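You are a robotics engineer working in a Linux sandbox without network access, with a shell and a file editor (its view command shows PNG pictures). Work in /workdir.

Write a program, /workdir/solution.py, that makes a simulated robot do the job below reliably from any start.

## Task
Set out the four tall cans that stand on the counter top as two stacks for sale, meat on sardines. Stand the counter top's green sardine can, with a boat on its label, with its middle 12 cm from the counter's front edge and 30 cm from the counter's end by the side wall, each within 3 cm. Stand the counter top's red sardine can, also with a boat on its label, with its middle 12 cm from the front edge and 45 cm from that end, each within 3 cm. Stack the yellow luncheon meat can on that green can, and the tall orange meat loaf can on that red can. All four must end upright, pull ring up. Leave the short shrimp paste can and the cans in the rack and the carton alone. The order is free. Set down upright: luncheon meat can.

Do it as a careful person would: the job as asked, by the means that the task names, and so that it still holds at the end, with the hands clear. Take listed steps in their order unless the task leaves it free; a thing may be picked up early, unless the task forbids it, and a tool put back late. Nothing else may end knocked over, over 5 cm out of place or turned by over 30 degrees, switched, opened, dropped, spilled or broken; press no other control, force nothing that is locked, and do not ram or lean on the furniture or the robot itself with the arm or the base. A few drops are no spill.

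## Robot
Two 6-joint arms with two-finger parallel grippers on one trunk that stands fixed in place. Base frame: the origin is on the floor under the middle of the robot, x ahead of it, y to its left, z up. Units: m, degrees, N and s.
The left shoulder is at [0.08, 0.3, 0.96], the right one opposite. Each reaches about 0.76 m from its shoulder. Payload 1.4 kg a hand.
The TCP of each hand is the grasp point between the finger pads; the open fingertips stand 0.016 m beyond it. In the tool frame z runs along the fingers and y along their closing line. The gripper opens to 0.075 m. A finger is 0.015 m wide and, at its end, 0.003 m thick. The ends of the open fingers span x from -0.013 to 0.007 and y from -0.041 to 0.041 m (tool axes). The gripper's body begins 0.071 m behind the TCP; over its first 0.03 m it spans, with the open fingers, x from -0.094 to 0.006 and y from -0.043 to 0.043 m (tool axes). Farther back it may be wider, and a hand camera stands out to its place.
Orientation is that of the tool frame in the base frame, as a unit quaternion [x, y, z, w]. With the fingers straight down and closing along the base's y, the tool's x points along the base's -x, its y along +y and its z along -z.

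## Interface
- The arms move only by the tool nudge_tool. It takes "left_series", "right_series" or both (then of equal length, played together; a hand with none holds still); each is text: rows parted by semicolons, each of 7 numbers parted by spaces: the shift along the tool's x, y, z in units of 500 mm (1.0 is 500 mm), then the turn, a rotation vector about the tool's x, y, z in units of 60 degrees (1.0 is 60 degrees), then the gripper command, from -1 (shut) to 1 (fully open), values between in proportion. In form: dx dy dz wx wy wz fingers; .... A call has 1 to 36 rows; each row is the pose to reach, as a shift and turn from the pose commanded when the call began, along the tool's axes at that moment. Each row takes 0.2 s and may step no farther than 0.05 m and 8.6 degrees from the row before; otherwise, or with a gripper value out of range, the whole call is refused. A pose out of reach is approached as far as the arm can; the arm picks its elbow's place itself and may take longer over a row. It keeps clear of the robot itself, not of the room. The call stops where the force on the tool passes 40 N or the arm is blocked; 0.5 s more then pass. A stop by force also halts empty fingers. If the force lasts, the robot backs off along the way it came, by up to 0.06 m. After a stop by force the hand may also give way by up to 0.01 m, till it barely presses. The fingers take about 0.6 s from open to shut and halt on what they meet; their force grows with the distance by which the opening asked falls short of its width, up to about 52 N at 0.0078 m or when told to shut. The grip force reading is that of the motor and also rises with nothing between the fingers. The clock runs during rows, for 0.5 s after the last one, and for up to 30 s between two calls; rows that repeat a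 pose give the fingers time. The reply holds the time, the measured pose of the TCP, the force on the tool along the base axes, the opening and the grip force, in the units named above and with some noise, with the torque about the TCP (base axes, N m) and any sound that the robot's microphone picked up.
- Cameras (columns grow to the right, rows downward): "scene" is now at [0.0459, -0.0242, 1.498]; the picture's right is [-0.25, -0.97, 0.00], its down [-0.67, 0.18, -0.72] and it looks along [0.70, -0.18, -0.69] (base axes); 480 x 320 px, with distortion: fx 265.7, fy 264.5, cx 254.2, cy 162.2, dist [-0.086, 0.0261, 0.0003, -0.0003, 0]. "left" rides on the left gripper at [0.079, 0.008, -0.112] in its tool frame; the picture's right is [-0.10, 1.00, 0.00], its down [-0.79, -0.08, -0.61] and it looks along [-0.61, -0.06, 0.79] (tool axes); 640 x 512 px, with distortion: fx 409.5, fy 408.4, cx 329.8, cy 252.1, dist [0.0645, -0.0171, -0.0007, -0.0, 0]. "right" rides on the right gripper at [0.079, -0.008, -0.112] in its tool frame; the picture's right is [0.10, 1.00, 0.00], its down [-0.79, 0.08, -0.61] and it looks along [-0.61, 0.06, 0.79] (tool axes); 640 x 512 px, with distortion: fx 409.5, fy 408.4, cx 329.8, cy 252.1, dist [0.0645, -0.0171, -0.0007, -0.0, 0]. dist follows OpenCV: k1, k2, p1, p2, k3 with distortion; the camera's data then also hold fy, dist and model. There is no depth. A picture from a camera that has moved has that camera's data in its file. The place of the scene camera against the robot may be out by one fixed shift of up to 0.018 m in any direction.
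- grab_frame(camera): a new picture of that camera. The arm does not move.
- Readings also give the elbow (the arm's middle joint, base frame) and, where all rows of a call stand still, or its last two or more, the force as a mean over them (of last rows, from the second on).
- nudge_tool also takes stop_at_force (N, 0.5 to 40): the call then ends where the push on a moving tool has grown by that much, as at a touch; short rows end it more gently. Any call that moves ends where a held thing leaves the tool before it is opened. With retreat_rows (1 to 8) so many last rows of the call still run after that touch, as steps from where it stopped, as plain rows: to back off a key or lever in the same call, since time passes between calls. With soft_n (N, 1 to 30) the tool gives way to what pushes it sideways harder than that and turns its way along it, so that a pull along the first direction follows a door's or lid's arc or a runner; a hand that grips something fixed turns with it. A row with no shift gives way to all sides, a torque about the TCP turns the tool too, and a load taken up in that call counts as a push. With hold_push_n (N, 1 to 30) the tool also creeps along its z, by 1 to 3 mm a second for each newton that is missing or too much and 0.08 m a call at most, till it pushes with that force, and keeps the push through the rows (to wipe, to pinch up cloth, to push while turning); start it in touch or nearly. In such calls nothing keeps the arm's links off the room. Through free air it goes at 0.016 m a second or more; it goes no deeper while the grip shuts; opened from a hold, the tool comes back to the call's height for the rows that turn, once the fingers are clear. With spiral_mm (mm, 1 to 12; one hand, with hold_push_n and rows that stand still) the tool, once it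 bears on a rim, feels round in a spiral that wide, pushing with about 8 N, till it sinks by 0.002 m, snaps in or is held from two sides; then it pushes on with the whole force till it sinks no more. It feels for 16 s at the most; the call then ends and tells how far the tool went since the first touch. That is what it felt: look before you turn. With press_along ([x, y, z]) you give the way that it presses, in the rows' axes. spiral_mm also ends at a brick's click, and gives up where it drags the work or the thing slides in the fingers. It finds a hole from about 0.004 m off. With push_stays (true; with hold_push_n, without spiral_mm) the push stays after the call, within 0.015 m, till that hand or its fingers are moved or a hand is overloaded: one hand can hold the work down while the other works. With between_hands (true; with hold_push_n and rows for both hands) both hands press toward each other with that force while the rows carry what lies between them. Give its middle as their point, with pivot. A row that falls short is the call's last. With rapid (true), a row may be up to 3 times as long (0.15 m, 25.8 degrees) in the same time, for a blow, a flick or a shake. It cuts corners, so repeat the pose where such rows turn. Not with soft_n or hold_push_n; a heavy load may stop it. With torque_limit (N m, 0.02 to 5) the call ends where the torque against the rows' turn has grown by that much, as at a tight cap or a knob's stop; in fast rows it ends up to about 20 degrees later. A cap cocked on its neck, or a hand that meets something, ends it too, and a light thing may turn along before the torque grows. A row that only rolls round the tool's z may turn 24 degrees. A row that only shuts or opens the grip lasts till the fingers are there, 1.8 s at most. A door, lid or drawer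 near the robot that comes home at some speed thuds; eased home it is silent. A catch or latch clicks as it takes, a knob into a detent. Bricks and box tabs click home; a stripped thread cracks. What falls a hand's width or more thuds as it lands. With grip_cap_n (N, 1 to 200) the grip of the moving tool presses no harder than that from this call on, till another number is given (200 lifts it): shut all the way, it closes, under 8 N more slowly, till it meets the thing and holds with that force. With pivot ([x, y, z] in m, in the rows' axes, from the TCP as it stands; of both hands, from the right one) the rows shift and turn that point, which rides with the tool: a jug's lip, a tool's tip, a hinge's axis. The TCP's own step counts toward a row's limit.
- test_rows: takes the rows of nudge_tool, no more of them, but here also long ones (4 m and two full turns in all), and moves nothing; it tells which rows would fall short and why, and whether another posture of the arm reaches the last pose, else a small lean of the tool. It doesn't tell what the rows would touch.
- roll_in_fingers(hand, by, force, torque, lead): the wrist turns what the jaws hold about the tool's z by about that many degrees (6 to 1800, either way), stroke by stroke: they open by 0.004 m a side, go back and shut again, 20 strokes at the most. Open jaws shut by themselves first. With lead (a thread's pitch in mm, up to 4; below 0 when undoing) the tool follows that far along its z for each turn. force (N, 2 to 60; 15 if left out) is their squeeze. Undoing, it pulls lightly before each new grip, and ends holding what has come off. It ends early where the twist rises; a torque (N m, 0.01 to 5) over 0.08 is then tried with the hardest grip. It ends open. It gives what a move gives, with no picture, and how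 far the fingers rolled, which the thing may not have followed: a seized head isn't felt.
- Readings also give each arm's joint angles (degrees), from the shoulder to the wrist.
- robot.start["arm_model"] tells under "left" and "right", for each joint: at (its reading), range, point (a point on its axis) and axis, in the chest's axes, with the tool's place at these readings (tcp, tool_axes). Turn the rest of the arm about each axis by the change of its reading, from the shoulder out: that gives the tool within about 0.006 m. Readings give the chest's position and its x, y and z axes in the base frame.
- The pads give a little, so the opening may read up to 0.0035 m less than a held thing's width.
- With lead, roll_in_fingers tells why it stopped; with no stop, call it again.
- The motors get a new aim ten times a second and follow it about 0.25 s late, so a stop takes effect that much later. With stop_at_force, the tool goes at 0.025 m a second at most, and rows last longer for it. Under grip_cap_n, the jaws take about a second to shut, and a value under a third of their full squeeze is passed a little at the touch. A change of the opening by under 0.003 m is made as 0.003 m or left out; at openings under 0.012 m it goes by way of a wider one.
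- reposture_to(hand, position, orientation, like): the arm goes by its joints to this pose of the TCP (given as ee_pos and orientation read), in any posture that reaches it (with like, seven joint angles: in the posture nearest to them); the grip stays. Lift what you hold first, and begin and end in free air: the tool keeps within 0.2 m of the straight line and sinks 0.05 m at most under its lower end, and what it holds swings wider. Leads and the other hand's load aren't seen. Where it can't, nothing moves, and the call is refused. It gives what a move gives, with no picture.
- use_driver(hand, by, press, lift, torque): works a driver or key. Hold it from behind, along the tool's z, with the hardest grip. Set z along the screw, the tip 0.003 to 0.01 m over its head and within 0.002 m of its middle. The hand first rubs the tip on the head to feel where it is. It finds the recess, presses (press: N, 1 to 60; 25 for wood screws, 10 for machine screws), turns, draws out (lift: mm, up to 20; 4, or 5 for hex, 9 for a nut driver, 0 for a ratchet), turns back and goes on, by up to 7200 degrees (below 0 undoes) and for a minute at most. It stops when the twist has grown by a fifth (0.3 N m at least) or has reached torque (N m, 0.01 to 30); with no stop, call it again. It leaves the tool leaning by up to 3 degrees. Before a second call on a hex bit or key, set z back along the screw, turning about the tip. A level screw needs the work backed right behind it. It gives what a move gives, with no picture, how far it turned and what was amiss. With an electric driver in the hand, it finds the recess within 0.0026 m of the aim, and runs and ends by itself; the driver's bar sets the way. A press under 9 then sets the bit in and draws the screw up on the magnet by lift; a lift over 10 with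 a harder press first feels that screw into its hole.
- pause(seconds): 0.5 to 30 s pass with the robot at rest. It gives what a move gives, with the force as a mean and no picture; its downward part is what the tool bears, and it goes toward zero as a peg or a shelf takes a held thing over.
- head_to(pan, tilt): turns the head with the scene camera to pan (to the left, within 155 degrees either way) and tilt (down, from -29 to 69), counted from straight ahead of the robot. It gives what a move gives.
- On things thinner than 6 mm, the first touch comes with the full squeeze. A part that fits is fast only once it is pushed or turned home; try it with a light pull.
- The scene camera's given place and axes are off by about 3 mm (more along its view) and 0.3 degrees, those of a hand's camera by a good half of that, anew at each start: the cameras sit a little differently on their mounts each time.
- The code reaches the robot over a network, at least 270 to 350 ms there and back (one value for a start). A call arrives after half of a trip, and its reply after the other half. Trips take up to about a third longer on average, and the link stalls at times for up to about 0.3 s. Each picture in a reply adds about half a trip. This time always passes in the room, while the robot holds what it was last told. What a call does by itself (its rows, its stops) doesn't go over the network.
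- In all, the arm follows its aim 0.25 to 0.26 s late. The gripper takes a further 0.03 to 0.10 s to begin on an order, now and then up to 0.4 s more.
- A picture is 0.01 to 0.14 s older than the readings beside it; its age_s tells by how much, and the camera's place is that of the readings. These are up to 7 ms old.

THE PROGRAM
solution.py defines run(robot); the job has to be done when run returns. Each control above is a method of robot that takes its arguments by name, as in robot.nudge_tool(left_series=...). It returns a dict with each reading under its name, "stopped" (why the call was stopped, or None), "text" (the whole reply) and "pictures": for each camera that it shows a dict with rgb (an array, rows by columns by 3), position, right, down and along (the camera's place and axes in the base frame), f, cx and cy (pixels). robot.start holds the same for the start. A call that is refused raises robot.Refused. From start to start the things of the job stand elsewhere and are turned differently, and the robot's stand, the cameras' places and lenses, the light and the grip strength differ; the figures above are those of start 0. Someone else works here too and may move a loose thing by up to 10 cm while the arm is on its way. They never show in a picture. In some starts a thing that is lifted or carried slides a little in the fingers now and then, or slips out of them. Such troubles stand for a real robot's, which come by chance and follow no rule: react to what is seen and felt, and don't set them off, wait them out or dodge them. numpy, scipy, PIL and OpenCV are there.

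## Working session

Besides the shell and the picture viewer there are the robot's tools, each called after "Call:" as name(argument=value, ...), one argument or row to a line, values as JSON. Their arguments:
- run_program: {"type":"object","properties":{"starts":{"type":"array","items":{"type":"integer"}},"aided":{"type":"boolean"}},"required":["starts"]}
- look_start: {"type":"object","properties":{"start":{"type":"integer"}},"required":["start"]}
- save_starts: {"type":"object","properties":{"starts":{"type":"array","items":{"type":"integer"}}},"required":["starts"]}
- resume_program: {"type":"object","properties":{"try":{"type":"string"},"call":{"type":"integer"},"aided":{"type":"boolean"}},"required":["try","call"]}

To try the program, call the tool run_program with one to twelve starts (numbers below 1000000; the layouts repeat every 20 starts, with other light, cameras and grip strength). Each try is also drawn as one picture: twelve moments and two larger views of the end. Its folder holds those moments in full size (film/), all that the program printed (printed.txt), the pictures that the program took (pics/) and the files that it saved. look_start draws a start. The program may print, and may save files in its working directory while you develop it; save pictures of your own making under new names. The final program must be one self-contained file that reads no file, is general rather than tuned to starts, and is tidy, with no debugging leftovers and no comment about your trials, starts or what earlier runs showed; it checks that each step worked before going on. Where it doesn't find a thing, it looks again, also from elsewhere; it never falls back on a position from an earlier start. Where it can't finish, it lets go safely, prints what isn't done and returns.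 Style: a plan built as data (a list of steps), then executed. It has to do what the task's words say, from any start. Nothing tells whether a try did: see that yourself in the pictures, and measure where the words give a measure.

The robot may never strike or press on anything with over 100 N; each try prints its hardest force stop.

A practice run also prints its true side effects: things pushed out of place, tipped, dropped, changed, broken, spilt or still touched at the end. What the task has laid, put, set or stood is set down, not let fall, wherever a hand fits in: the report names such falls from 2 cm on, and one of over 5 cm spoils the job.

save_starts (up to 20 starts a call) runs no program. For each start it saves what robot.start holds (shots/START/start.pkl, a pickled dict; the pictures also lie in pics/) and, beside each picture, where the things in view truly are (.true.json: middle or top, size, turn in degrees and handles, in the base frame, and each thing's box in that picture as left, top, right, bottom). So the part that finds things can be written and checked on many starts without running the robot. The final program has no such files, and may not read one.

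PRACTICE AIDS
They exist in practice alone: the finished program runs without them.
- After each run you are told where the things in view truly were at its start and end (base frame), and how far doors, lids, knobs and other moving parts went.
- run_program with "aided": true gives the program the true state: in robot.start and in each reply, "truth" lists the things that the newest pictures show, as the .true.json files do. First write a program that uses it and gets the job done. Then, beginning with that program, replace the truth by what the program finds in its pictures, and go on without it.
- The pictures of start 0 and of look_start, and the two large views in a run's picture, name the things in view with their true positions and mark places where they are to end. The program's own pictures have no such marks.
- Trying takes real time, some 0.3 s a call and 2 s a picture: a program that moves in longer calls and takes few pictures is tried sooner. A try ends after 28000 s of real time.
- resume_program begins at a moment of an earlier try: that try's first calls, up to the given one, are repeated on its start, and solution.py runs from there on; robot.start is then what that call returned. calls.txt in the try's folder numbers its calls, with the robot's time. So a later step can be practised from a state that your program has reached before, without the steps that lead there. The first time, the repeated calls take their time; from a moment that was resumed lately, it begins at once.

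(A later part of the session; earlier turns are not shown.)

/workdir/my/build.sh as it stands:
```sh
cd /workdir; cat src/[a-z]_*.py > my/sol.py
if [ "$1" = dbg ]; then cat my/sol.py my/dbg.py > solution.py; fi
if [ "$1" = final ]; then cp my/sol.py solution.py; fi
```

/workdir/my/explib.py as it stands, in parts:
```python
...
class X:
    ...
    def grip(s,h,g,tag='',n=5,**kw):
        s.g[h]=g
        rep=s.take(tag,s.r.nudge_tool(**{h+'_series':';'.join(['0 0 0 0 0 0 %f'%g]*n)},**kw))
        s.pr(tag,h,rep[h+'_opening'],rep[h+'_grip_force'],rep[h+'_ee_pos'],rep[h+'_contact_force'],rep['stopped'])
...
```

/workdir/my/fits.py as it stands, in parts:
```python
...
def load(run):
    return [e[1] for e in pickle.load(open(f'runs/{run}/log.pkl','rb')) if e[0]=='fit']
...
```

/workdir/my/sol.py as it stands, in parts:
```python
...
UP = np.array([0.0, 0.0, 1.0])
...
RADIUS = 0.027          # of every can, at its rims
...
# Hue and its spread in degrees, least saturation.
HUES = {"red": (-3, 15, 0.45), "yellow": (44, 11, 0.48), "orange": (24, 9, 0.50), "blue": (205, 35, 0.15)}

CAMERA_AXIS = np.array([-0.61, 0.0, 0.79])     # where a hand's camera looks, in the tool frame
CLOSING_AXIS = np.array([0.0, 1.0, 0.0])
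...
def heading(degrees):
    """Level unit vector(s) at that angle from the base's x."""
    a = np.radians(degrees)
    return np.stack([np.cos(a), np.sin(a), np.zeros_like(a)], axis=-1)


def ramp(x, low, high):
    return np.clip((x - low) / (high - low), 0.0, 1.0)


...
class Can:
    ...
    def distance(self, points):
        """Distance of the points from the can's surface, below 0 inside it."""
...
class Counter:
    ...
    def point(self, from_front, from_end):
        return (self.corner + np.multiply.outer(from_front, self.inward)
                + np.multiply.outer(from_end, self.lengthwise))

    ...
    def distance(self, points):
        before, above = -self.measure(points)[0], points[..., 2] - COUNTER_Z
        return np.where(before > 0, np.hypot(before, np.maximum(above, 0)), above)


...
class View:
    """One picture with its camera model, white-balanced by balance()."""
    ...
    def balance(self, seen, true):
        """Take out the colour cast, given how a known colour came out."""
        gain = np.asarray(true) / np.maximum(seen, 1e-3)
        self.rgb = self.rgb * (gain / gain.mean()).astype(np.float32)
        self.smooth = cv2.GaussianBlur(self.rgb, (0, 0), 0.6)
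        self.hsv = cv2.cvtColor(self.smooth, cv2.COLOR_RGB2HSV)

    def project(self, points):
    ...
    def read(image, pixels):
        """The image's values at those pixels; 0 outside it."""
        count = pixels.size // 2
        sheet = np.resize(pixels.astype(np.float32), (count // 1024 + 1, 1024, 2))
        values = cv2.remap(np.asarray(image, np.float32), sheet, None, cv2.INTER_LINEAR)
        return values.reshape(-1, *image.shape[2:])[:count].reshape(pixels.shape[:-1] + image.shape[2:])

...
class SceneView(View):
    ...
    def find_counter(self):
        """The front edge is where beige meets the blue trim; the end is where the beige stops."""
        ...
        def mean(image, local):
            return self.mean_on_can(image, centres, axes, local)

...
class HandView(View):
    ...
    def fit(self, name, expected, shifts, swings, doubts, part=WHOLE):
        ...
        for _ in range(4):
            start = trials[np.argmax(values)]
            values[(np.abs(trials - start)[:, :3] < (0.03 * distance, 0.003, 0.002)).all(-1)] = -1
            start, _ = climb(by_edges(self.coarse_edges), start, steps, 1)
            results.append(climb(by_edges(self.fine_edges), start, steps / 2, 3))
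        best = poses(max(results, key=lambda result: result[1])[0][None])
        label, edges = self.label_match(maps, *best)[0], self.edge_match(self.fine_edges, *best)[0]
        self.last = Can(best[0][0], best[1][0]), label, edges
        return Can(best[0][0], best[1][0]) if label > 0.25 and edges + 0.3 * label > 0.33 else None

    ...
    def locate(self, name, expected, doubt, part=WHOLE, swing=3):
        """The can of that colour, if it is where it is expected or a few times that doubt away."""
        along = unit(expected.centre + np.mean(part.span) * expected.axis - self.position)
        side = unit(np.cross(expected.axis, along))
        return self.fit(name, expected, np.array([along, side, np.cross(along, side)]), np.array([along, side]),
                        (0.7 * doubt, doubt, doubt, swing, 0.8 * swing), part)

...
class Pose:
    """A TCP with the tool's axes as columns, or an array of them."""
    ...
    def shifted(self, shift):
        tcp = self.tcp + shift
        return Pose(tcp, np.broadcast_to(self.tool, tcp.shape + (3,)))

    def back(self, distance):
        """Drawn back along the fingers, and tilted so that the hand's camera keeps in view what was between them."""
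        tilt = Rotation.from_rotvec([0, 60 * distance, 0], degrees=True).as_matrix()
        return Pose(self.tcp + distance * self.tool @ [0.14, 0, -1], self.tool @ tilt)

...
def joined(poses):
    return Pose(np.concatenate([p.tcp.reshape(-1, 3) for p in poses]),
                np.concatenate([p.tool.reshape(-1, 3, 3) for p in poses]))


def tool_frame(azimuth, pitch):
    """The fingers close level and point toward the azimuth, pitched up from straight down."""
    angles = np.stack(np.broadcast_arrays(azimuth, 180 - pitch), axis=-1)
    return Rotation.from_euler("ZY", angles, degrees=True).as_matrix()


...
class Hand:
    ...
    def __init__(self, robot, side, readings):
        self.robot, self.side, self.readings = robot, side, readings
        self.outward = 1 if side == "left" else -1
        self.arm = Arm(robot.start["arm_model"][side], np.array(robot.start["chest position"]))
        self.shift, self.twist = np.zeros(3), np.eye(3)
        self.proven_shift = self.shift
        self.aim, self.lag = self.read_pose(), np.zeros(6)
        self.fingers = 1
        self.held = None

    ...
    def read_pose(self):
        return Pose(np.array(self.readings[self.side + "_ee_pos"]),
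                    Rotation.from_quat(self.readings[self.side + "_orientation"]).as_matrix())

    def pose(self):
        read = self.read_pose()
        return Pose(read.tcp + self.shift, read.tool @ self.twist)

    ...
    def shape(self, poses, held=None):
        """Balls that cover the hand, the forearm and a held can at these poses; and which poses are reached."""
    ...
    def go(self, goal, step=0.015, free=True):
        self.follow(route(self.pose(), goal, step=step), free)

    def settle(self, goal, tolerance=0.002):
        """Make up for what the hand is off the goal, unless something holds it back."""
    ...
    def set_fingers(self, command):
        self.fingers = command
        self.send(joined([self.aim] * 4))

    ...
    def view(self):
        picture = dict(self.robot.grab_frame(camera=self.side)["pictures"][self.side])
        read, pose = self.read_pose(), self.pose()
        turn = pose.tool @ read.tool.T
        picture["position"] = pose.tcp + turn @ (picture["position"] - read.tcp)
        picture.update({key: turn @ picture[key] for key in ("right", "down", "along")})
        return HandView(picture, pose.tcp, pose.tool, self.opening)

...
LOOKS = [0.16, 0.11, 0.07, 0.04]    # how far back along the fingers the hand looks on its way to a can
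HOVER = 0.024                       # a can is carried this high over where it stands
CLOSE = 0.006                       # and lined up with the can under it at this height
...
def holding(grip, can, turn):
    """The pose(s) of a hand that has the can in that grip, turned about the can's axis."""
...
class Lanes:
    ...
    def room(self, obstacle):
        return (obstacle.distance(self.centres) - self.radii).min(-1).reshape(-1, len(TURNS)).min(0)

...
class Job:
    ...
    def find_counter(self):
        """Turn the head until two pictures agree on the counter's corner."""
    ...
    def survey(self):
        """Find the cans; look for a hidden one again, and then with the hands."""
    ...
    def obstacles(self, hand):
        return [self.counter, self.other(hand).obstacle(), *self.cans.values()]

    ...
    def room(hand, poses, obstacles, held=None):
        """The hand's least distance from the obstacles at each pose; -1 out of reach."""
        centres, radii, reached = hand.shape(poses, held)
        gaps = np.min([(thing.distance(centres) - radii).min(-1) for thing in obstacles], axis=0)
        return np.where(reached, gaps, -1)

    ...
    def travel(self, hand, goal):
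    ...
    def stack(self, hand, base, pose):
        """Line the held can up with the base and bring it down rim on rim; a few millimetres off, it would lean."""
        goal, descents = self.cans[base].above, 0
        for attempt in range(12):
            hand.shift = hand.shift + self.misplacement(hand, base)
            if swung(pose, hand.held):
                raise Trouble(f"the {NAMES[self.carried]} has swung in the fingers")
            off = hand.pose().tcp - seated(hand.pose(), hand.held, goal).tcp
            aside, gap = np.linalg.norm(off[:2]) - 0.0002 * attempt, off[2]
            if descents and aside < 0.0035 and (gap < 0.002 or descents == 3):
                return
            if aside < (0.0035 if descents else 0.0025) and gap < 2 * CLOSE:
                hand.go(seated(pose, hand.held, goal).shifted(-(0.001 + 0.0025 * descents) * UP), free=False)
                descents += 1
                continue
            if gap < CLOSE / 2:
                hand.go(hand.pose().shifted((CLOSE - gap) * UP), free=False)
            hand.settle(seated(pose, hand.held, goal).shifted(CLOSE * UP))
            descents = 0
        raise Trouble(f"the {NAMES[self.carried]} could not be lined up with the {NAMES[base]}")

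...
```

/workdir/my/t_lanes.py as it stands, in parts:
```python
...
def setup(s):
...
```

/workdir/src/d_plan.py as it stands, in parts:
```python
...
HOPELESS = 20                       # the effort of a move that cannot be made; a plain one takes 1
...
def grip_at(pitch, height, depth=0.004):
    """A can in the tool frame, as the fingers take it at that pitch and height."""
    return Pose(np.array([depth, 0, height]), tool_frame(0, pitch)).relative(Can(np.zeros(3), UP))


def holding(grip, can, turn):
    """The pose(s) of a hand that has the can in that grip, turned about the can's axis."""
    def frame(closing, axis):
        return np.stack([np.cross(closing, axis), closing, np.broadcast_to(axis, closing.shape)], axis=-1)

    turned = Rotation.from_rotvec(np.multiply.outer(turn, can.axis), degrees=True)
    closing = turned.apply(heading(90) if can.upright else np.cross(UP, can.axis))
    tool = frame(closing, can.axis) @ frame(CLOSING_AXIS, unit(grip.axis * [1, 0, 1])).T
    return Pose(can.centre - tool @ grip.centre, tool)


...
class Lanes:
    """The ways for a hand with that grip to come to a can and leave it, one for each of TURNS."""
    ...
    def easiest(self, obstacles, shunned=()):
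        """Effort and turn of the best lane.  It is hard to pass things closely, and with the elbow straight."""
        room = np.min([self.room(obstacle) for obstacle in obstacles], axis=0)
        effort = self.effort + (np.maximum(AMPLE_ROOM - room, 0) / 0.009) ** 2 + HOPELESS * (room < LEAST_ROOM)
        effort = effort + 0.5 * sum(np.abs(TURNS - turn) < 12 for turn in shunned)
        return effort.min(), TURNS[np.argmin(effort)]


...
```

View /workdir/runs/010_start34/pics/149_scene.png

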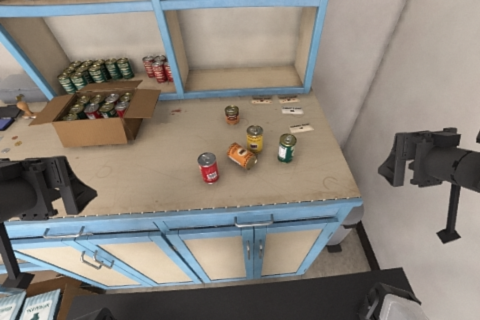

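```bash
cd /workdir; python - <<'E'
import re
p='src/b_vision.py'; s=open(p).read()
s=s.replace('''        gain = np.asarray(true) / np.maximum(seen, 1e-3)
        self.rgb = self.rgb * (gain / gain.mean()).astype(np.float32)
        self.smooth = cv2.GaussianBlur(self.rgb, (0, 0), 0.6)
        self.hsv = cv2.cvtColor(self.smooth, cv2.COLOR_RGB2HSV)
''','''        gain, glare = np.asarray(true) / np.maximum(seen, 1e-3), ramp(self.rgb[..., 0], 0.87, 1.0)
        self.rgb = self.rgb * (gain / gain.mean()).astype(np.float32)
        self.smooth = cv2.GaussianBlur(self.rgb, (0, 0), 0.6)
        self.hsv = cv2.cvtColor(self.smooth, cv2.COLOR_RGB2HSV)
        self.hsv[..., 0] -= GLARE_HUE * glare
''')
s=s.replace("if label > 0.25 and edges","if label > 0.12 and edges")
open(p,'w').write(s)
p='src/a_head.py'; s=open(p).read()
s=s.replace('''"blue": (205, 35, 0.15)}
''','''"blue": (205, 35, 0.15)}
GLARE_HUE = 6           # overexposed, warm colours come out this much yellower
''')
open(p,'w').write(s)
p='src/e_job.py'; s=open(p).read()
s=s.replace('''            if descents and aside < 0.0035 and (gap < 0.002 or descents == 3):
                return
            if aside < (0.0035 if descents else 0.0025) and gap < 2 * CLOSE:''','''            if descents and aside < 0.004 and (gap < 0.0045 or descents == 3):
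                return
            if aside < (0.004 if descents else 0.0025) and gap < 2 * CLOSE:''')
open(p,'w').write(s)
E
sh my/build.sh
cat > my/exp1.py <<'E'

import pickle as _pk
class Spy:
    def __init__(s, r, layout):
        s.r = r; s.Refused = r.Refused; s.T = {}
        s.start = dict(r.start); s.had = 'arm_model' in s.start
        print('keys', 'arm_model' in s.start, 'chest position' in s.start)
        for k, v in EXTRA.items(): s.start.setdefault(k, v)
    def __getattr__(s, name):
        f = getattr(s.r, name)
        def call(**kw):
            rep = f(**kw)
            for t in rep.get('truth') or []: s.T[t['name']] = t
            return rep
        return call
def run(robot):
    S = Spy(robot, 14); J = Job(S); J.find_counter(); J.survey()
    h = J.hands[1]; can = J.cans['orange']; ax = can.axis * np.sign(can.axis[0]); can = J.cans['orange'] = Can(can.centre, ax)
    az = np.degrees(np.arctan2(ax[1], ax[0])); print('az', az, can.centre, S.T['meat loaf can'])
    pics = []
    def target(off): return Pose(can.centre + off * ax + 0.001 * UP, tool_frame(az, 42))
    def look(tag):
        v = h.view(); pics.append((tag, v.picture, v.tcp, v.tool, h.opening, dict(S.T['meat loaf can']))); return v
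    try:
        for d in LOOKS:
            p = target(-0.01).back(d); print('room', J.room(h, joined([p]), J.obstacles(h)))
            J.travel(h, p) if d == LOOKS[0] else h.go(p)
            v = look(d); seen = v.locate('orange', can, 0.016 if d == LOOKS[0] else 0.006)
            print(d, v.last[1:], np.round(1000 * (v.last[0].centre - can.centre)), v.last[0].axis.round(2), ax.round(2))
            if seen: h.shift = h.shift + can.centre - seen.centre
        h.go(target(-0.03)); h.settle(target(-0.03), 0.003); look('at')
    finally:
        _pk.dump(pics, open('pics.pkl', 'wb'))
E
python - <<'E'
import pickle
s=pickle.load(open('/workdir/shots/14/start.pkl','rb'))
import numpy as np
def plain(x):
    if isinstance(x,dict): return {k:plain(v) for k,v in x.items()}
    if isinstance(x,np.ndarray): return x.tolist()
    if isinstance(x,(list,tuple)): return [plain(v) for v in x]
    return x
open('/workdir/my/extra.py','w').write('\nEXTRA = '+repr({k:plain(s[k]) for k in ('arm_model','chest position')})+'\n')
E
cat my/sol.py my/extra.py my/exp1.py > solution.py
```

```text
(no output)
```

Call:
resume_program(
  try="010_start34",
  call=124,
  aided=true,
)

```text
start 34: the program ran to its end; ended at 292 s after 15 calls; force stops 0; side effects: loaf box tipped; luncheon top b4 is still touched; picture: runs/011_start34/film.png
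truly, at the start (base frame, m): boat-label sardine can middle [0.529, -0.162, 0.964], turned -19.0 degrees; counter top top [0.62, 0.25, 0.92], turned -90.0 degrees; boat-label sardine can middle [0.551, 0.162, 0.964], turned 147.0 degrees; luncheon meat can middle [0.578, -0.063, 0.964], turned -103.0 degrees; meat loaf can middle [0.561, 0.068, 0.964], turned -47.0 degrees; card drawer middle [0.498, 0.532, 0.848], slid to 0.0 (shut 0.0, open 0.28); sardine carton front flap middle [0.643, 0.5, 0.983], turned to 248.0 degrees (shut 0.0, open 252.0); cloth drawer middle [0.498, -0.041, 0.848], slid to 0.0 (shut 0.0, open 0.28); sardine carton right flap middle [0.755, 0.329, 1.017], turned to 186.0 degrees (shut 0.0, open 194.0)
truly, at the end (base frame, m): boat-label sardine can middle [0.529, -0.162, 0.964], turned -19.0 degrees; counter top top [0.62, 0.25, 0.92], turned -90.0 degrees; boat-label sardine can middle [0.468, 0.084, 0.964], turned 170.0 degrees; luncheon meat can middle [0.581, -0.062, 0.964], turned -105.0 degrees; meat loaf can middle [0.525, -0.017, 0.947], turned -46.0 degrees; cloth drawer middle [0.498, -0.041, 0.848], slid to 0.0 (shut 0.0, open 0.28); shrimp paste can middle [0.74, 0.01, 0.947], turned -90.0 degrees; price card middle [0.79, -0.24, 0.92], turned -96.0 degrees; crossed-out price card middle [0.87, -0.12, 0.92], turned -94.0 degrees; spray bottle middle [0.52, 0.09, 0.61], turned -90.0 degrees; card drawer middle [0.498, 0.532, 0.848], slid to 0.0 (shut 0.0, open 0.28); crossed-out price card middle [0.87, -0.24, 0.92], turned -85.0 degrees; sardine carton front flap middle [0.643, 0.5, 0.983], turned to 248.0 degrees (shut 0.0, open 252.0); sardine carton right flap middle [0.755, 0.329, 1.017], turned to 186.0 degrees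 (shut 0.0, open 194.0)
truly, parts that move: card drawer slides from 0 (shut) to 280 (open) mm: 0 at the start, 0 to 0 on the way, 0 at the end; sardine carton front flap turns from 0 (shut) to 252 (open) degrees: 248 at the start, 248 to 248 on the way, 248 at the end; cloth drawer slides from 0 (shut) to 280 (open) mm: 0 at the start, 0 to 0 on the way, 0 at the end; sardine carton right flap turns from 0 (shut) to 194 (open) degrees: 186 at the start, 186 to 186 on the way, 186 at the end
keys True True
az 44.375 [ 0.52535706 -0.01001471  0.947     ] {'name': 'meat loaf can', 'centre': [0.525, -0.017, 0.947], 'size': [0.054, 0.054, 0.088], 'yaw': -46.0, 'tilt': 90, 'foot_top_z': [0.919, 0.975]}
room [0.05433251]
0.16 (np.float64(0.8432599427444595), np.float64(0.383131091658751)) [ 2. -5. -5.] [ 0.71  0.71 -0.01] [0.71 0.7  0.  ]
room [0.03586481]
0.11 (np.float64(0.7244029279135811), np.float64(0.37766762146448296)) [ 1. -0.  1.] [ 0.71  0.7  -0.01] [0.71 0.7  0.  ]
room [0.02201028]
0.07 (np.float64(0.5388830160241924), np.float64(0.374227452309737)) [ 2.  2. -0.] [0.72 0.69 0.01] [0.71 0.7  0.  ]
room [0.00640948]
0.04 (np.float64(0.06358221098780632), np.float64(0.3409323024855695)) [ 0. -1.  1.] [ 0.71  0.7  -0.  ] [0.71 0.7  0.  ]
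```

```bash
cd /workdir; cat > my/show.py <<'E'
import sys,pickle,numpy as np,cv2
P=pickle.load(open(f'runs/{sys.argv[1]}/pics.pkl','rb')); ims=[]
for p in P:
    im=np.ascontiguousarray(p[1]['rgb'][::-1,::-1,::-1]); cv2.putText(im,str(p[0]),(5,500),0,0.8,(255,255,255),2); ims.append(im)
n=3
while len(ims)%n: ims.append(ims[0]*0)
im=np.vstack([np.hstack(ims[i:i+n]) for i in range(0,len(ims),n)])
k=float(sys.argv[2]) if len(sys.argv)>2 else 1
cv2.imwrite('my/a.png',cv2.resize(im,None,fx=k,fy=k,interpolation=cv2.INTER_AREA))
E
python my/show.py 011_start34 0.85
```

```text
(no output)
```

View /workdir/my/a.png

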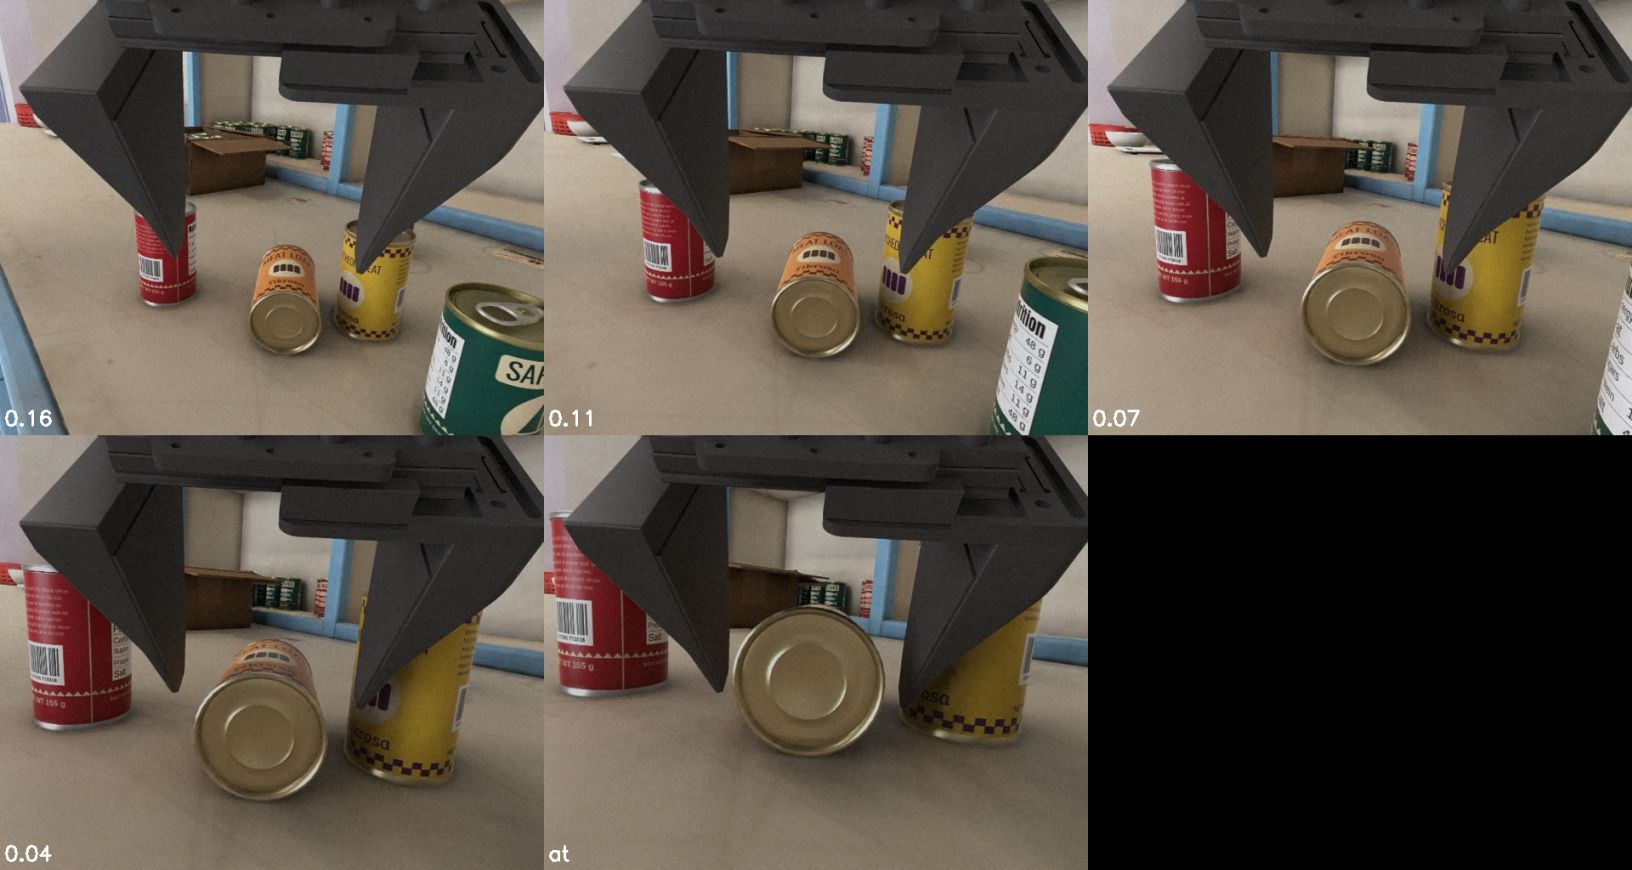

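```bash
cd /workdir; tail -3 runs/011_start34/calls.txt; python - <<'E'
s=open('/workdir/my/exp1.py').read()
head=s[:s.index('def run(robot)')]
open('/workdir/my/exphead.py','w').write(head.replace("        print('keys', 'arm_model' in s.start, 'chest position' in s.start)\n        for k, v in EXTRA.items(): s.start.setdefault(k, v)\n",""))
open('/workdir/my/exp2.py','w').write('''
def run(robot):
    S = Spy(robot, 14); J = Job(S); h = J.hands[1]; pics = []
    def T(): 
        t = S.T['meat loaf can']; return np.round(1000 * (np.array(t['centre']) - h.read_pose().tcp)).astype(int).tolist(), int(1000 * t['foot_top_z'][0]), t['tilt']
    def look(tag):
        v = h.view(); pics.append((tag, v.picture, v.tcp, v.tool, h.opening, dict(S.T['meat loaf can']))); return v
    def cap(n):
        r = S.nudge_tool(right_series='0 0 0 0 0 0 -1;' * 7 + '0 0 0 0 0 0 -1', grip_cap_n=n); h.readings.update(r); h.fingers = -1
        print('cap', n, r['right_grip_force'], r['right_opening'], T())
    try:
        look('start'); p0 = h.pose(); h.set_fingers(-1)
        h.go(p0.shifted(0.02 * UP)); print('lifted', T())
        p1 = Pose(p0.tcp + [-0.06, -0.015, 0], tool_frame(40, 42))
        h.go(p1.shifted(0.02 * UP)); h.go(p1, free=False); h.set_fingers(1); print('laid', T())
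        for n in (8, 5, 3, 2):
            cap(n)
            for z in (0.015, 0.03, 0.045, 0.06):
                h.go(p1.shifted(z * UP), step=0.005, free=False); print('  ', z, T(), h.readings['right_grip_force'], h.opening)
            look(n)
            if T()[2] < 50: break
            h.go(p1, step=0.008, free=False); h.set_fingers(1); print('laid', T())
    finally:
        _pk.dump(pics, open('pics.pkl', 'wb'))
''')
E
cat my/sol.py my/exphead.py my/exp2.py > solution.py
```

```text
137 288.0 s grab_frame
138 291.3 s nudge_tool
139 291.7 s grab_frame
```

Call:
resume_program(
  try="011_start34",
  call=138,
  aided=true,
)

```text
start 34: the program ran to its end; ended at 371 s after 38 calls; force stops 0; side effects: loaf box tipped; picture: runs/012_start34/film.png
truly, at the start (base frame, m): boat-label sardine can middle [0.529, -0.162, 0.964], turned -19.0 degrees; counter top top [0.62, 0.25, 0.92], turned -90.0 degrees; boat-label sardine can middle [0.551, 0.162, 0.964], turned 147.0 degrees; luncheon meat can middle [0.578, -0.063, 0.964], turned -103.0 degrees; meat loaf can middle [0.561, 0.068, 0.964], turned -47.0 degrees; card drawer middle [0.498, 0.532, 0.848], slid to 0.0 (shut 0.0, open 0.28); sardine carton front flap middle [0.643, 0.5, 0.983], turned to 248.0 degrees (shut 0.0, open 252.0); cloth drawer middle [0.498, -0.041, 0.848], slid to 0.0 (shut 0.0, open 0.28); sardine carton right flap middle [0.755, 0.329, 1.017], turned to 186.0 degrees (shut 0.0, open 194.0)
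truly, at the end (base frame, m): counter top top [0.62, 0.25, 0.92], turned -90.0 degrees; boat-label sardine can middle [0.468, 0.084, 0.964], turned 170.0 degrees; luncheon meat can middle [0.581, -0.062, 0.964], turned -105.0 degrees; meat loaf can middle [0.469, -0.028, 0.947], turned -51.0 degrees; cloth drawer middle [0.498, -0.041, 0.848], slid to 0.0 (shut 0.0, open 0.28); shrimp paste can middle [0.74, 0.01, 0.947], turned -90.0 degrees; price card middle [0.68, -0.25, 0.92], turned -82.0 degrees; price card middle [0.79, -0.24, 0.92], turned -96.0 degrees; card drawer middle [0.498, 0.532, 0.848], slid to 0.0 (shut 0.0, open 0.28); spray bottle middle [0.52, 0.09, 0.61], turned -90.0 degrees; sardine carton front flap middle [0.643, 0.5, 0.983], turned to 248.0 degrees (shut 0.0, open 252.0); crossed-out price card middle [0.87, -0.12, 0.92], turned -94.0 degrees
truly, parts that move: card drawer slides from 0 (shut) to 280 (open) mm: 0 at the start, 0 to 0 on the way, 0 at the end; sardine carton front flap turns from 0 (shut) to 252 (open) degrees: 248 at the start, 248 to 248 on the way, 248 at the end; cloth drawer slides from 0 (shut) to 280 (open) mm: 0 at the start, 0 to 0 on the way, 0 at the end; sardine carton right flap turns from 0 (shut) to 194 (open) degrees: 186 at the start, 186 to 186 on the way, 186 at the end
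lifted ([15, 17, 0], 922, 93)
laid ([13, 19, 2], 916, 90)
cap 8 6.4 0.0533 ([15, 17, 1], 919, 90)
   0.015 ([16, 17, -2], 919, 95) 6.2 0.0533
   0.03 ([15, 15, -8], 919, 111) 4.8 0.053
   0.045 ([13, 16, -8], 932, 113) 4.4 0.053
   0.06 ([15, 15, -8], 947, 114) 4.4 0.053
laid ([16, 17, -6], 917, 90)
cap 5 5.8 0.053 ([16, 16, -3], 917, 90)
   0.015 ([15, 18, -6], 917, 93) 5.9 0.053
   0.03 ([16, 16, -7], 929, 94) 6.4 0.053
   0.045 ([15, 17, -7], 945, 95) 5.7 0.053
   0.06 ([15, 16, -8], 957, 97) 5.8 0.053
laid ([15, 16, -5], 917, 90)
cap 3 6.0 0.053 ([15, 16, -5], 917, 90)
   0.015 ([15, 17, -8], 917, 92) 5.6 0.053
   0.03 ([16, 15, -8], 930, 94) 6.1 0.053
   0.045 ([15, 17, -9], 944, 94) 5.7 0.053
   0.06 ([15, 16, -9], 960, 95) 6.1 0.053
laid ([16, 17, -6], 917, 90)
cap 2 6.0 0.053 ([16, 17, -6], 916, 90)
   0.015 ([15, 17, -8], 918, 93) 5.3 0.053
   0.03 ([16, 16, -9], 928, 94) 5.7 0.053
   0.045 ([15, 17, -8], 943, 94) 5.5 0.053
   0.06 ([15, 15, -10], 956, 95) 6.4 0.053
laid ([15, 17, -5], 917, 90)
```

```bash
cd /workdir; python - <<'E'
p='src/d_plan.py'; s=open(p).read()
s=s.replace("closing = turned.apply(heading(90) if can.upright else np.cross(UP, can.axis))","closing = turned.apply(heading(90) if can.upright else np.cross(can.axis, UP) * np.sign(grip.axis[0]))")
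open(p,'w').write(s)
E
sh my/build.sh; cat > my/t_lie2.py <<'E'
import sys; sys.path.insert(0,'my')
from t_lanes import *
J=setup(0)
edges=sorted((round(setup(s).counter.corner[0],3),round(setup(s).counter.corner[1],3),s) for s in range(20)); print(edges)
H=[60,75,90,105,120,-60,-75,-90,-105,-120]
for s in (edges[-1][2],edges[10][2],edges[0][2]):
  J=setup(s); print('corner',J.counter.corner*1000, H)
  for h,spots in ((J.hands[0],[(0.10,0.54),(0.12,0.62),(0.19,0.62),(0.10,0.70)]),(J.hands[1],[(0.10,0.21),(0.12,0.13),(0.19,0.13)])):
    for sp in spots:
        o='%s %.2f %.2f '%(h.side[0],*sp)
        for nm,G in (('A',[(55,.007),(62,.017),(68,.02)]),('bot',[(135,0)]),('b2',[(122,0)]),('ring',[(-45,0)]),('r2',[(-58,0)])):
            o+=' |'+nm+' '
            for a in H:
                bed=Can(J.counter.point(*sp)+RADIUS*UP,heading(a))
                e=min(Lanes(h,grip_at(p,hh,-0.006),bed).easiest([J.counter])[0] for p,hh in G)
                o+='%d'%min(e,9) if e<HOPELESS else '.'
                if a==120:o+=' '
        print(o)
E
python my/t_lie2.py
```

```text
[(np.float64(0.288), np.float64(-0.368), 19), (np.float64(0.338), np.float64(-0.418), 2), (np.float64(0.338), np.float64(-0.418), 7), (np.float64(0.338), np.float64(-0.418), 13), (np.float64(0.338), np.float64(-0.368), 4), (np.float64(0.338), np.float64(-0.368), 5), (np.float64(0.338), np.float64(-0.368), 8), (np.float64(0.338), np.float64(-0.368), 9), (np.float64(0.338), np.float64(-0.368), 11), (np.float64(0.338), np.float64(-0.368), 14), (np.float64(0.338), np.float64(-0.368), 15), (np.float64(0.338), np.float64(-0.368), 18), (np.float64(0.338), np.float64(-0.318), 1), (np.float64(0.338), np.float64(-0.318), 3), (np.float64(0.338), np.float64(-0.318), 10), (np.float64(0.338), np.float64(-0.318), 17), (np.float64(0.338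), np.float64(-0.268), 12), (np.float64(0.388), np.float64(-0.418), 16), (np.float64(0.388), np.float64(-0.368), 0), (np.float64(0.388), np.float64(-0.318), 6)]
corner [ 388. -318.  920.] [60, 75, 90, 105, 120, -60, -75, -90, -105, -120]
l 0.10 0.54  |A ...10 ....2 |bot 1.... 003.. |b2 23... 123.. |ring ....2 ..... |r2 ..... .....
l 0.12 0.62  |A ....1 ....1 |bot 01... 01... |b2 223.. 223.. |ring ..... ..... |r2 ..... .....
l 0.19 0.62  |A ....2 ....1 |bot 03... 13... |b2 23... 23... |ring ..... ..... |r2 ..... .....
l 0.10 0.70  |A ....2 ...1. |bot 003.. 1.... |b2 023.. 23... |ring ..... ....2 |r2 ..... .....
r 0.10 0.21  |A ..... ..20. |bot 0013. 3.... |b2 1123. 3.... |ring ..... ...22 |r2 ..... ....3
r 0.12 0.13  |A ..... ...1. |bot 003.. 1.... |b2 1223. 23... |ring ..... ....2 |r2 ..... .....
r 0.19 0.13  |A ..... ...2. |bot 013.. 3.... |b2 223.. 3.... |ring ..... ....2 |r2 ..... .....
corner [ 338. -368.  920.] [60, 75, 90, 105, 120, -60, -75, -90, -105, -120]
l 0.10 0.54  |A ..21. ..... |bot 3.... 001.. |b2 2.... 0123. |ring ...22 ..... |r2 ....3 .....
l 0.12 0.62  |A ...20 ....2 |bot 1.... 01... |b2 23... 123.. |ring ....2 ..... |r2 ..... .....
l 0.19 0.62  |A ...20 ....2 |bot 13... 013.. |b2 23... 223.. |ring ....2 ..... |r2 ..... .....
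l 0.10 0.70  |A ....2 ...21 |bot 01... 0.... |b2 023.. 22... |ring ..... ....2 |r2 ..... .....
r 0.10 0.21  |A ..... ..20. |bot 001.. ..... |b2 0123. 3.... |ring ..... ...22 |r2 ..... ....3
r 0.12 0.13  |A ....2 ...20 |bot 01... 1.... |b2 123.. 23... |ring ..... ....2 |r2 ..... .....
r 0.19 0.13  |A ....2 ...21 |bot 013.. 13... |b2 123.. 23... |ring ..... ....2 |r2 ..... .....
corner [ 288. -368.  920.] [60, 75, 90, 105, 120, -60, -75, -90, -105, -120]
l 0.10 0.54  |A ..21. ..... |bot ..... 001.. |b2 3.... 0123. |ring ...22 ..... |r2 ....3 .....
l 0.12 0.62  |A ...20 ....2 |bot 1.... 01... |b2 23... 123.. |ring ....2 ..... |r2 ..... .....
l 0.19 0.62  |A ...20 ....2 |bot 1.... 01... |b2 23... 123.. |ring ....2 ..... |r2 ..... .....
l 0.10 0.70  |A ....2 ....1 |bot 01... 1.... |b2 023.. 23... |ring ..... ..... |r2 ..... .....
r 0.10 0.21  |A ..... ..20. |bot 001.. ..... |b2 0123. 3.... |ring ..... ...22 |r2 ..... ....3
r 0.12 0.13  |A ....3 ...20 |bot 01... 1.... |b2 123.. 23... |ring ..... ....2 |r2 ..... .....
r 0.19 0.13  |A ....2 ...20 |bot 01... 1.... |b2 123.. 23... |ring ..... ....2 |r2 ..... .....
```

```bash
cd /workdir; cat > my/t_lie3.py <<'E'
import sys; sys.path.insert(0,'my')
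from t_lanes import *
H=[60,70,80,90,100,110,120,-60,-70,-80,-90,-100,-110,-120]
T=np.arange(-30,31,5.)
def ok(J,h,g,bed,ds,k,least):
    lanes=[holding(g,bed,T*(1+k*d)).back(d) for d in ds]+[holding(g,bed,T).shifted(HOVER*UP)]
    c,r,reach=h.shape(joined(lanes)); room=(J.counter.distance(c)-r).min(-1).reshape(len(lanes),-1).min(0)
    good=reach.reshape(len(lanes),-1).all(0)&(room>least)
    return np.abs(T[good]).min() if good.any() else 99
for s in (6,0,4):
  J=setup(s); print('corner',J.counter.corner*1000, H)
  for h,spots in ((J.hands[0],[(0.10,0.54),(0.12,0.62)]),(J.hands[1],[(0.10,0.21),(0.12,0.13)])):
    for sp in spots:
        o='%s %.2f %.2f '%(h.side[0],*sp)
        for nm,G,ds,k,least in (('A0',[(55,.007),(62,.017),(68,.02)],(0,),0,0.002),('A',[(55,.007),(62,.017),(68,.02)],(0,.04,.07,.11,.16),12,0.002),('bot0',[(135,0),(122,0)],(0,),0,-0.002),('bot',[(135,0),(122,0)],(0,.04,.07),12,-0.002),('ring',[(-45,0),(-58,0)],(0,.04,.07,.11,.16),12,0.002)):
            o+=' |'+nm+' '
            for a in H:
                bed=Can(J.counter.point(*sp)+RADIUS*UP,heading(a))
                e=min(ok(J,h,grip_at(p,hh,-0.006),bed,ds,k,least) for p,hh in G)
                o+='%d'%(e/5) if e<99 else '.'
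                if a==120:o+=' '
        print(o)
E
python my/t_lie3.py
```

```text
corner [ 388. -318.  920.] [60, 70, 80, 90, 100, 110, 120, -60, -70, -80, -90, -100, -110, -120]
l 0.10 0.54  |A0 4210000 ..42100 |A 4322110 ...3221 |bot0 0012... 000012. |bot 012.... 000122. |ring ...1110 .....11
l 0.12 0.62  |A0 .432000 .431000 |A .432211 .432211 |bot0 00013.. 00123.. |bot 0012... 0012... |ring ....211 ....111
r 0.10 0.21  |A0 ....431 32000.. |A ....432 32210.. |bot0 0000023 124.... |bot 0000123 22..... |ring ....... ..11100
r 0.12 0.13  |A0 ...4210 431000. |A ...4322 432210. |bot0 000012. 0123... |bot 000122. 112.... |ring ......1 ...1100
corner [ 388. -368.  920.] [60, 70, 80, 90, 100, 110, 120, -60, -70, -80, -90, -100, -110, -120]
l 0.10 0.54  |A0 321000. ...4210 |A 332110. ...4322 |bot0 012.... 0000123 |bot 112.... 000112. |ring ...1100 ......1
l 0.12 0.62  |A0 .321000 ..42100 |A .332210 ..43221 |bot0 0012... 000123. |bot 0112... 00112.. |ring ....110 .....11
r 0.10 0.21  |A0 ...4310 320000. |A ...4322 322110. |bot0 0000123 012.... |bot 000112. 122.... |ring ......1 ..21100
r 0.12 0.13  |A0 ..43100 .321000 |A ..43221 .322110 |bot0 000123. 0012... |bot 00112.. 0122... |ring .....11 ...2110
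corner [ 338. -368.  920.] [60, 70, 80, 90, 100, 110, 120, -60, -70, -80, -90, -100, -110, -120]
l 0.10 0.54  |A0 210000. ..42100 |A 322110. ....322 |bot0 002.... 0000012 |bot 11..... 000011. |ring ..11100 ......1
l 0.12 0.62  |A0 3210000 .421000 |A .332110 ..43221 |bot0 0001... 000012. |bot 0112... 00011.. |ring ...1110 .....11
r 0.10 0.21  |A0 ..43210 200000. |A ....322 322110. |bot0 0000012 012.... |bot 000011. 11..... |ring ......1 ..11100
r 0.12 0.13  |A0 .431000 3210000 |A ...3221 .322110 |bot0 000012. 0012... |bot 00011.. 011.... |ring .....11 ...1110
```

```bash
cd /workdir; python - <<'E'
import sys,json,pickle; sys.path.insert(0,'my')
from t_lanes import *
N=set()
for s in range(20):
    for c in ('scene','left','right'):
        for t in json.load(open(f'shots/{s}/pics/000_{c}.true.json'))['things']: N.add(t['name'])
print(sorted(N))
ims=[]
for s in (0,2,12,19):
    J=setup(s); v=View(J.robot.start['pictures']['scene']); S=3
    im=cv2.resize(v.picture['rgb'][:,:,::-1],None,fx=S,fy=S,interpolation=cv2.INTER_CUBIC); im=np.clip(im*1.5,0,255).astype(np.uint8)
    for dv,col in ((0,(0,0,255)),(-0.1,(0,255,0)),(-0.2,(255,0,0)),(-0.3,(0,255,255))):
        P=np.r_[J.counter.point(np.linspace(-0.4,0.6,10),np.full(10,dv))*[1,1,0], J.counter.point(0.6,dv)*[1,1,0]+np.outer(np.linspace(0,1.5,12),UP)]
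        cv2.polylines(im,[((v.project(P)+.5)*S).astype(np.int32)],False,col,1)
    ims.append(im[:,700:])
cv2.imwrite('my/a.png',cv2.resize(np.hstack(ims),None,fx=0.65,fy=0.65,interpolation=cv2.INTER_AREA))
E
```

```text
['boat-label sardine can', 'card drawer', 'cloth drawer', 'counter top', 'end cupboard right door', 'fish-label sardine can', 'inner cupboard right door', 'luncheon meat can', 'meat loaf can', 'price card', 'sardine carton front flap', 'sardine carton right flap', 'spray bottle']
```

View /workdir/my/a.png

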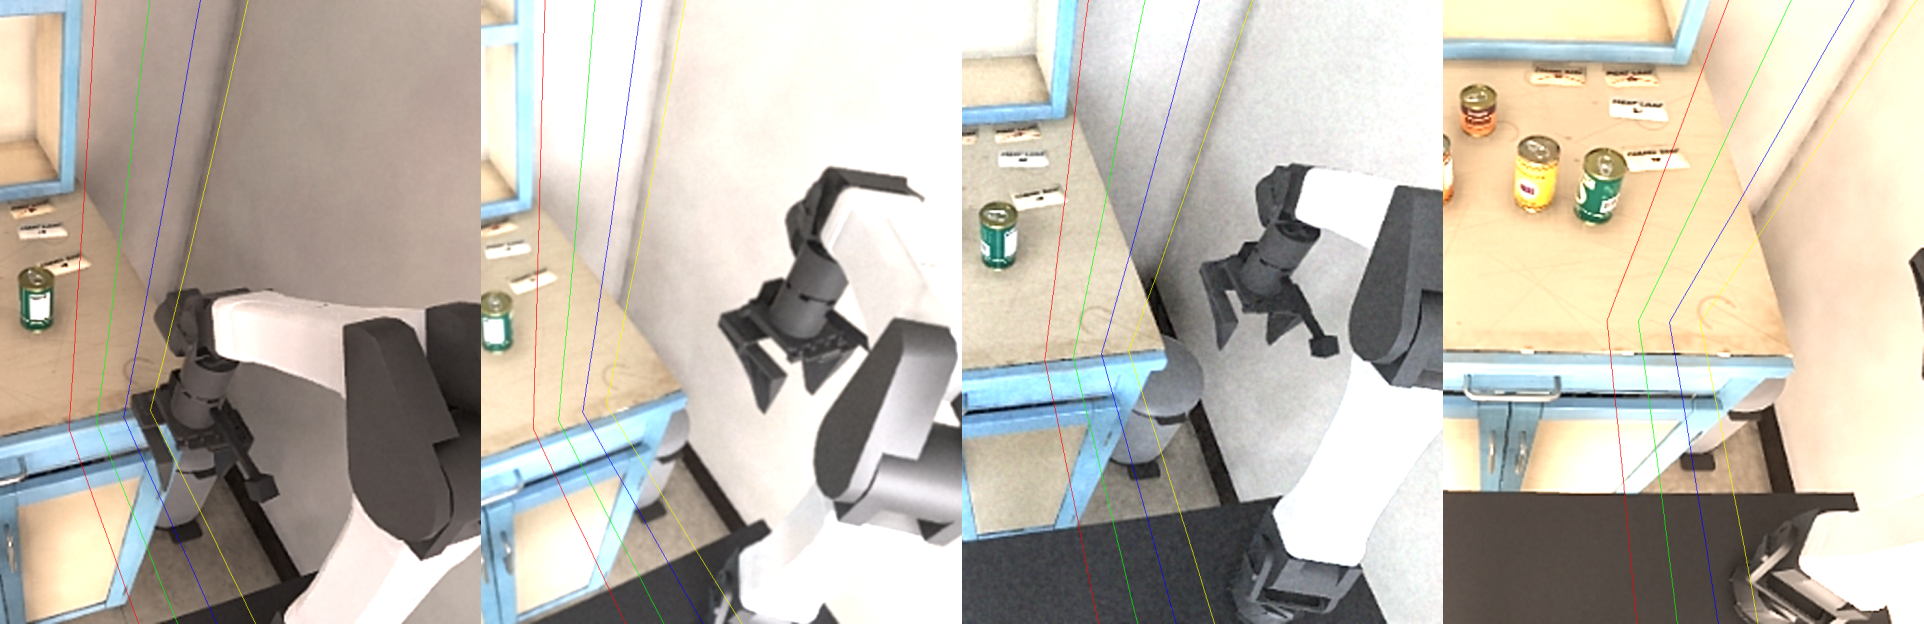

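```bash
cd /workdir; python - <<'E'
import json
for s in (0,4,12,19,7):
    T=json.load(open(f'shots/{s}/pics/000_scene.true.json'))['things']
    print([ {k:v for k,v in t.items() if k not in('box',)} for t in T if 'flap' in t['name']][:2])
E
mkdir -p old/src3; cp src/*.py old/src3/
```

```text
[{'name': 'sardine carton front flap', 'centre': [0.693, 0.5, 0.983], 'handles': [[0.679, 0.5, 0.947]], 'moves': 'turns', 'axis': [0.0, -1.0, 0.0], 'pivot': [0.711, 0.5, 1.026], 'now': 248.0, 'shut_open': [0.0, 252.0]}]
[{'name': 'sardine carton front flap', 'centre': [0.643, 0.5, 0.983], 'handles': [[0.629, 0.5, 0.947]], 'moves': 'turns', 'axis': [0.0, -1.0, 0.0], 'pivot': [0.661, 0.5, 1.026], 'now': 248.0, 'shut_open': [0.0, 252.0]}]
[{'name': 'sardine carton front flap', 'centre': [0.643, 0.6, 0.983], 'handles': [[0.629, 0.6, 0.947]], 'moves': 'turns', 'axis': [0.0, -1.0, 0.0], 'pivot': [0.661, 0.6, 1.026], 'now': 248.0, 'shut_open': [0.0, 252.0]}]
[{'name': 'sardine carton front flap', 'centre': [0.593, 0.5, 0.983], 'handles': [[0.579, 0.5, 0.947]], 'moves': 'turns', 'axis': [0.0, -1.0, 0.0], 'pivot': [0.611, 0.5, 1.026], 'now': 248.0, 'shut_open': [0.0, 252.0]}, {'name': 'sardine carton right flap', 'centre': [0.705, 0.329, 1.017], 'handles': [[0.705, 0.291, 1.013]], 'moves': 'turns', 'axis': [1.0, 0.0, 0.0], 'pivot': [0.705, 0.376, 1.022], 'now': 186.0, 'shut_open': [0.0, 194.0]}]
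[{'name': 'sardine carton front flap', 'centre': [0.643, 0.45, 0.983], 'handles': [[0.629, 0.45, 0.947]], 'moves': 'turns', 'axis': [0.0, -1.0, 0.0], 'pivot': [0.661, 0.45, 1.026], 'now': 248.0, 'shut_open': [0.0, 252.0]}]
```

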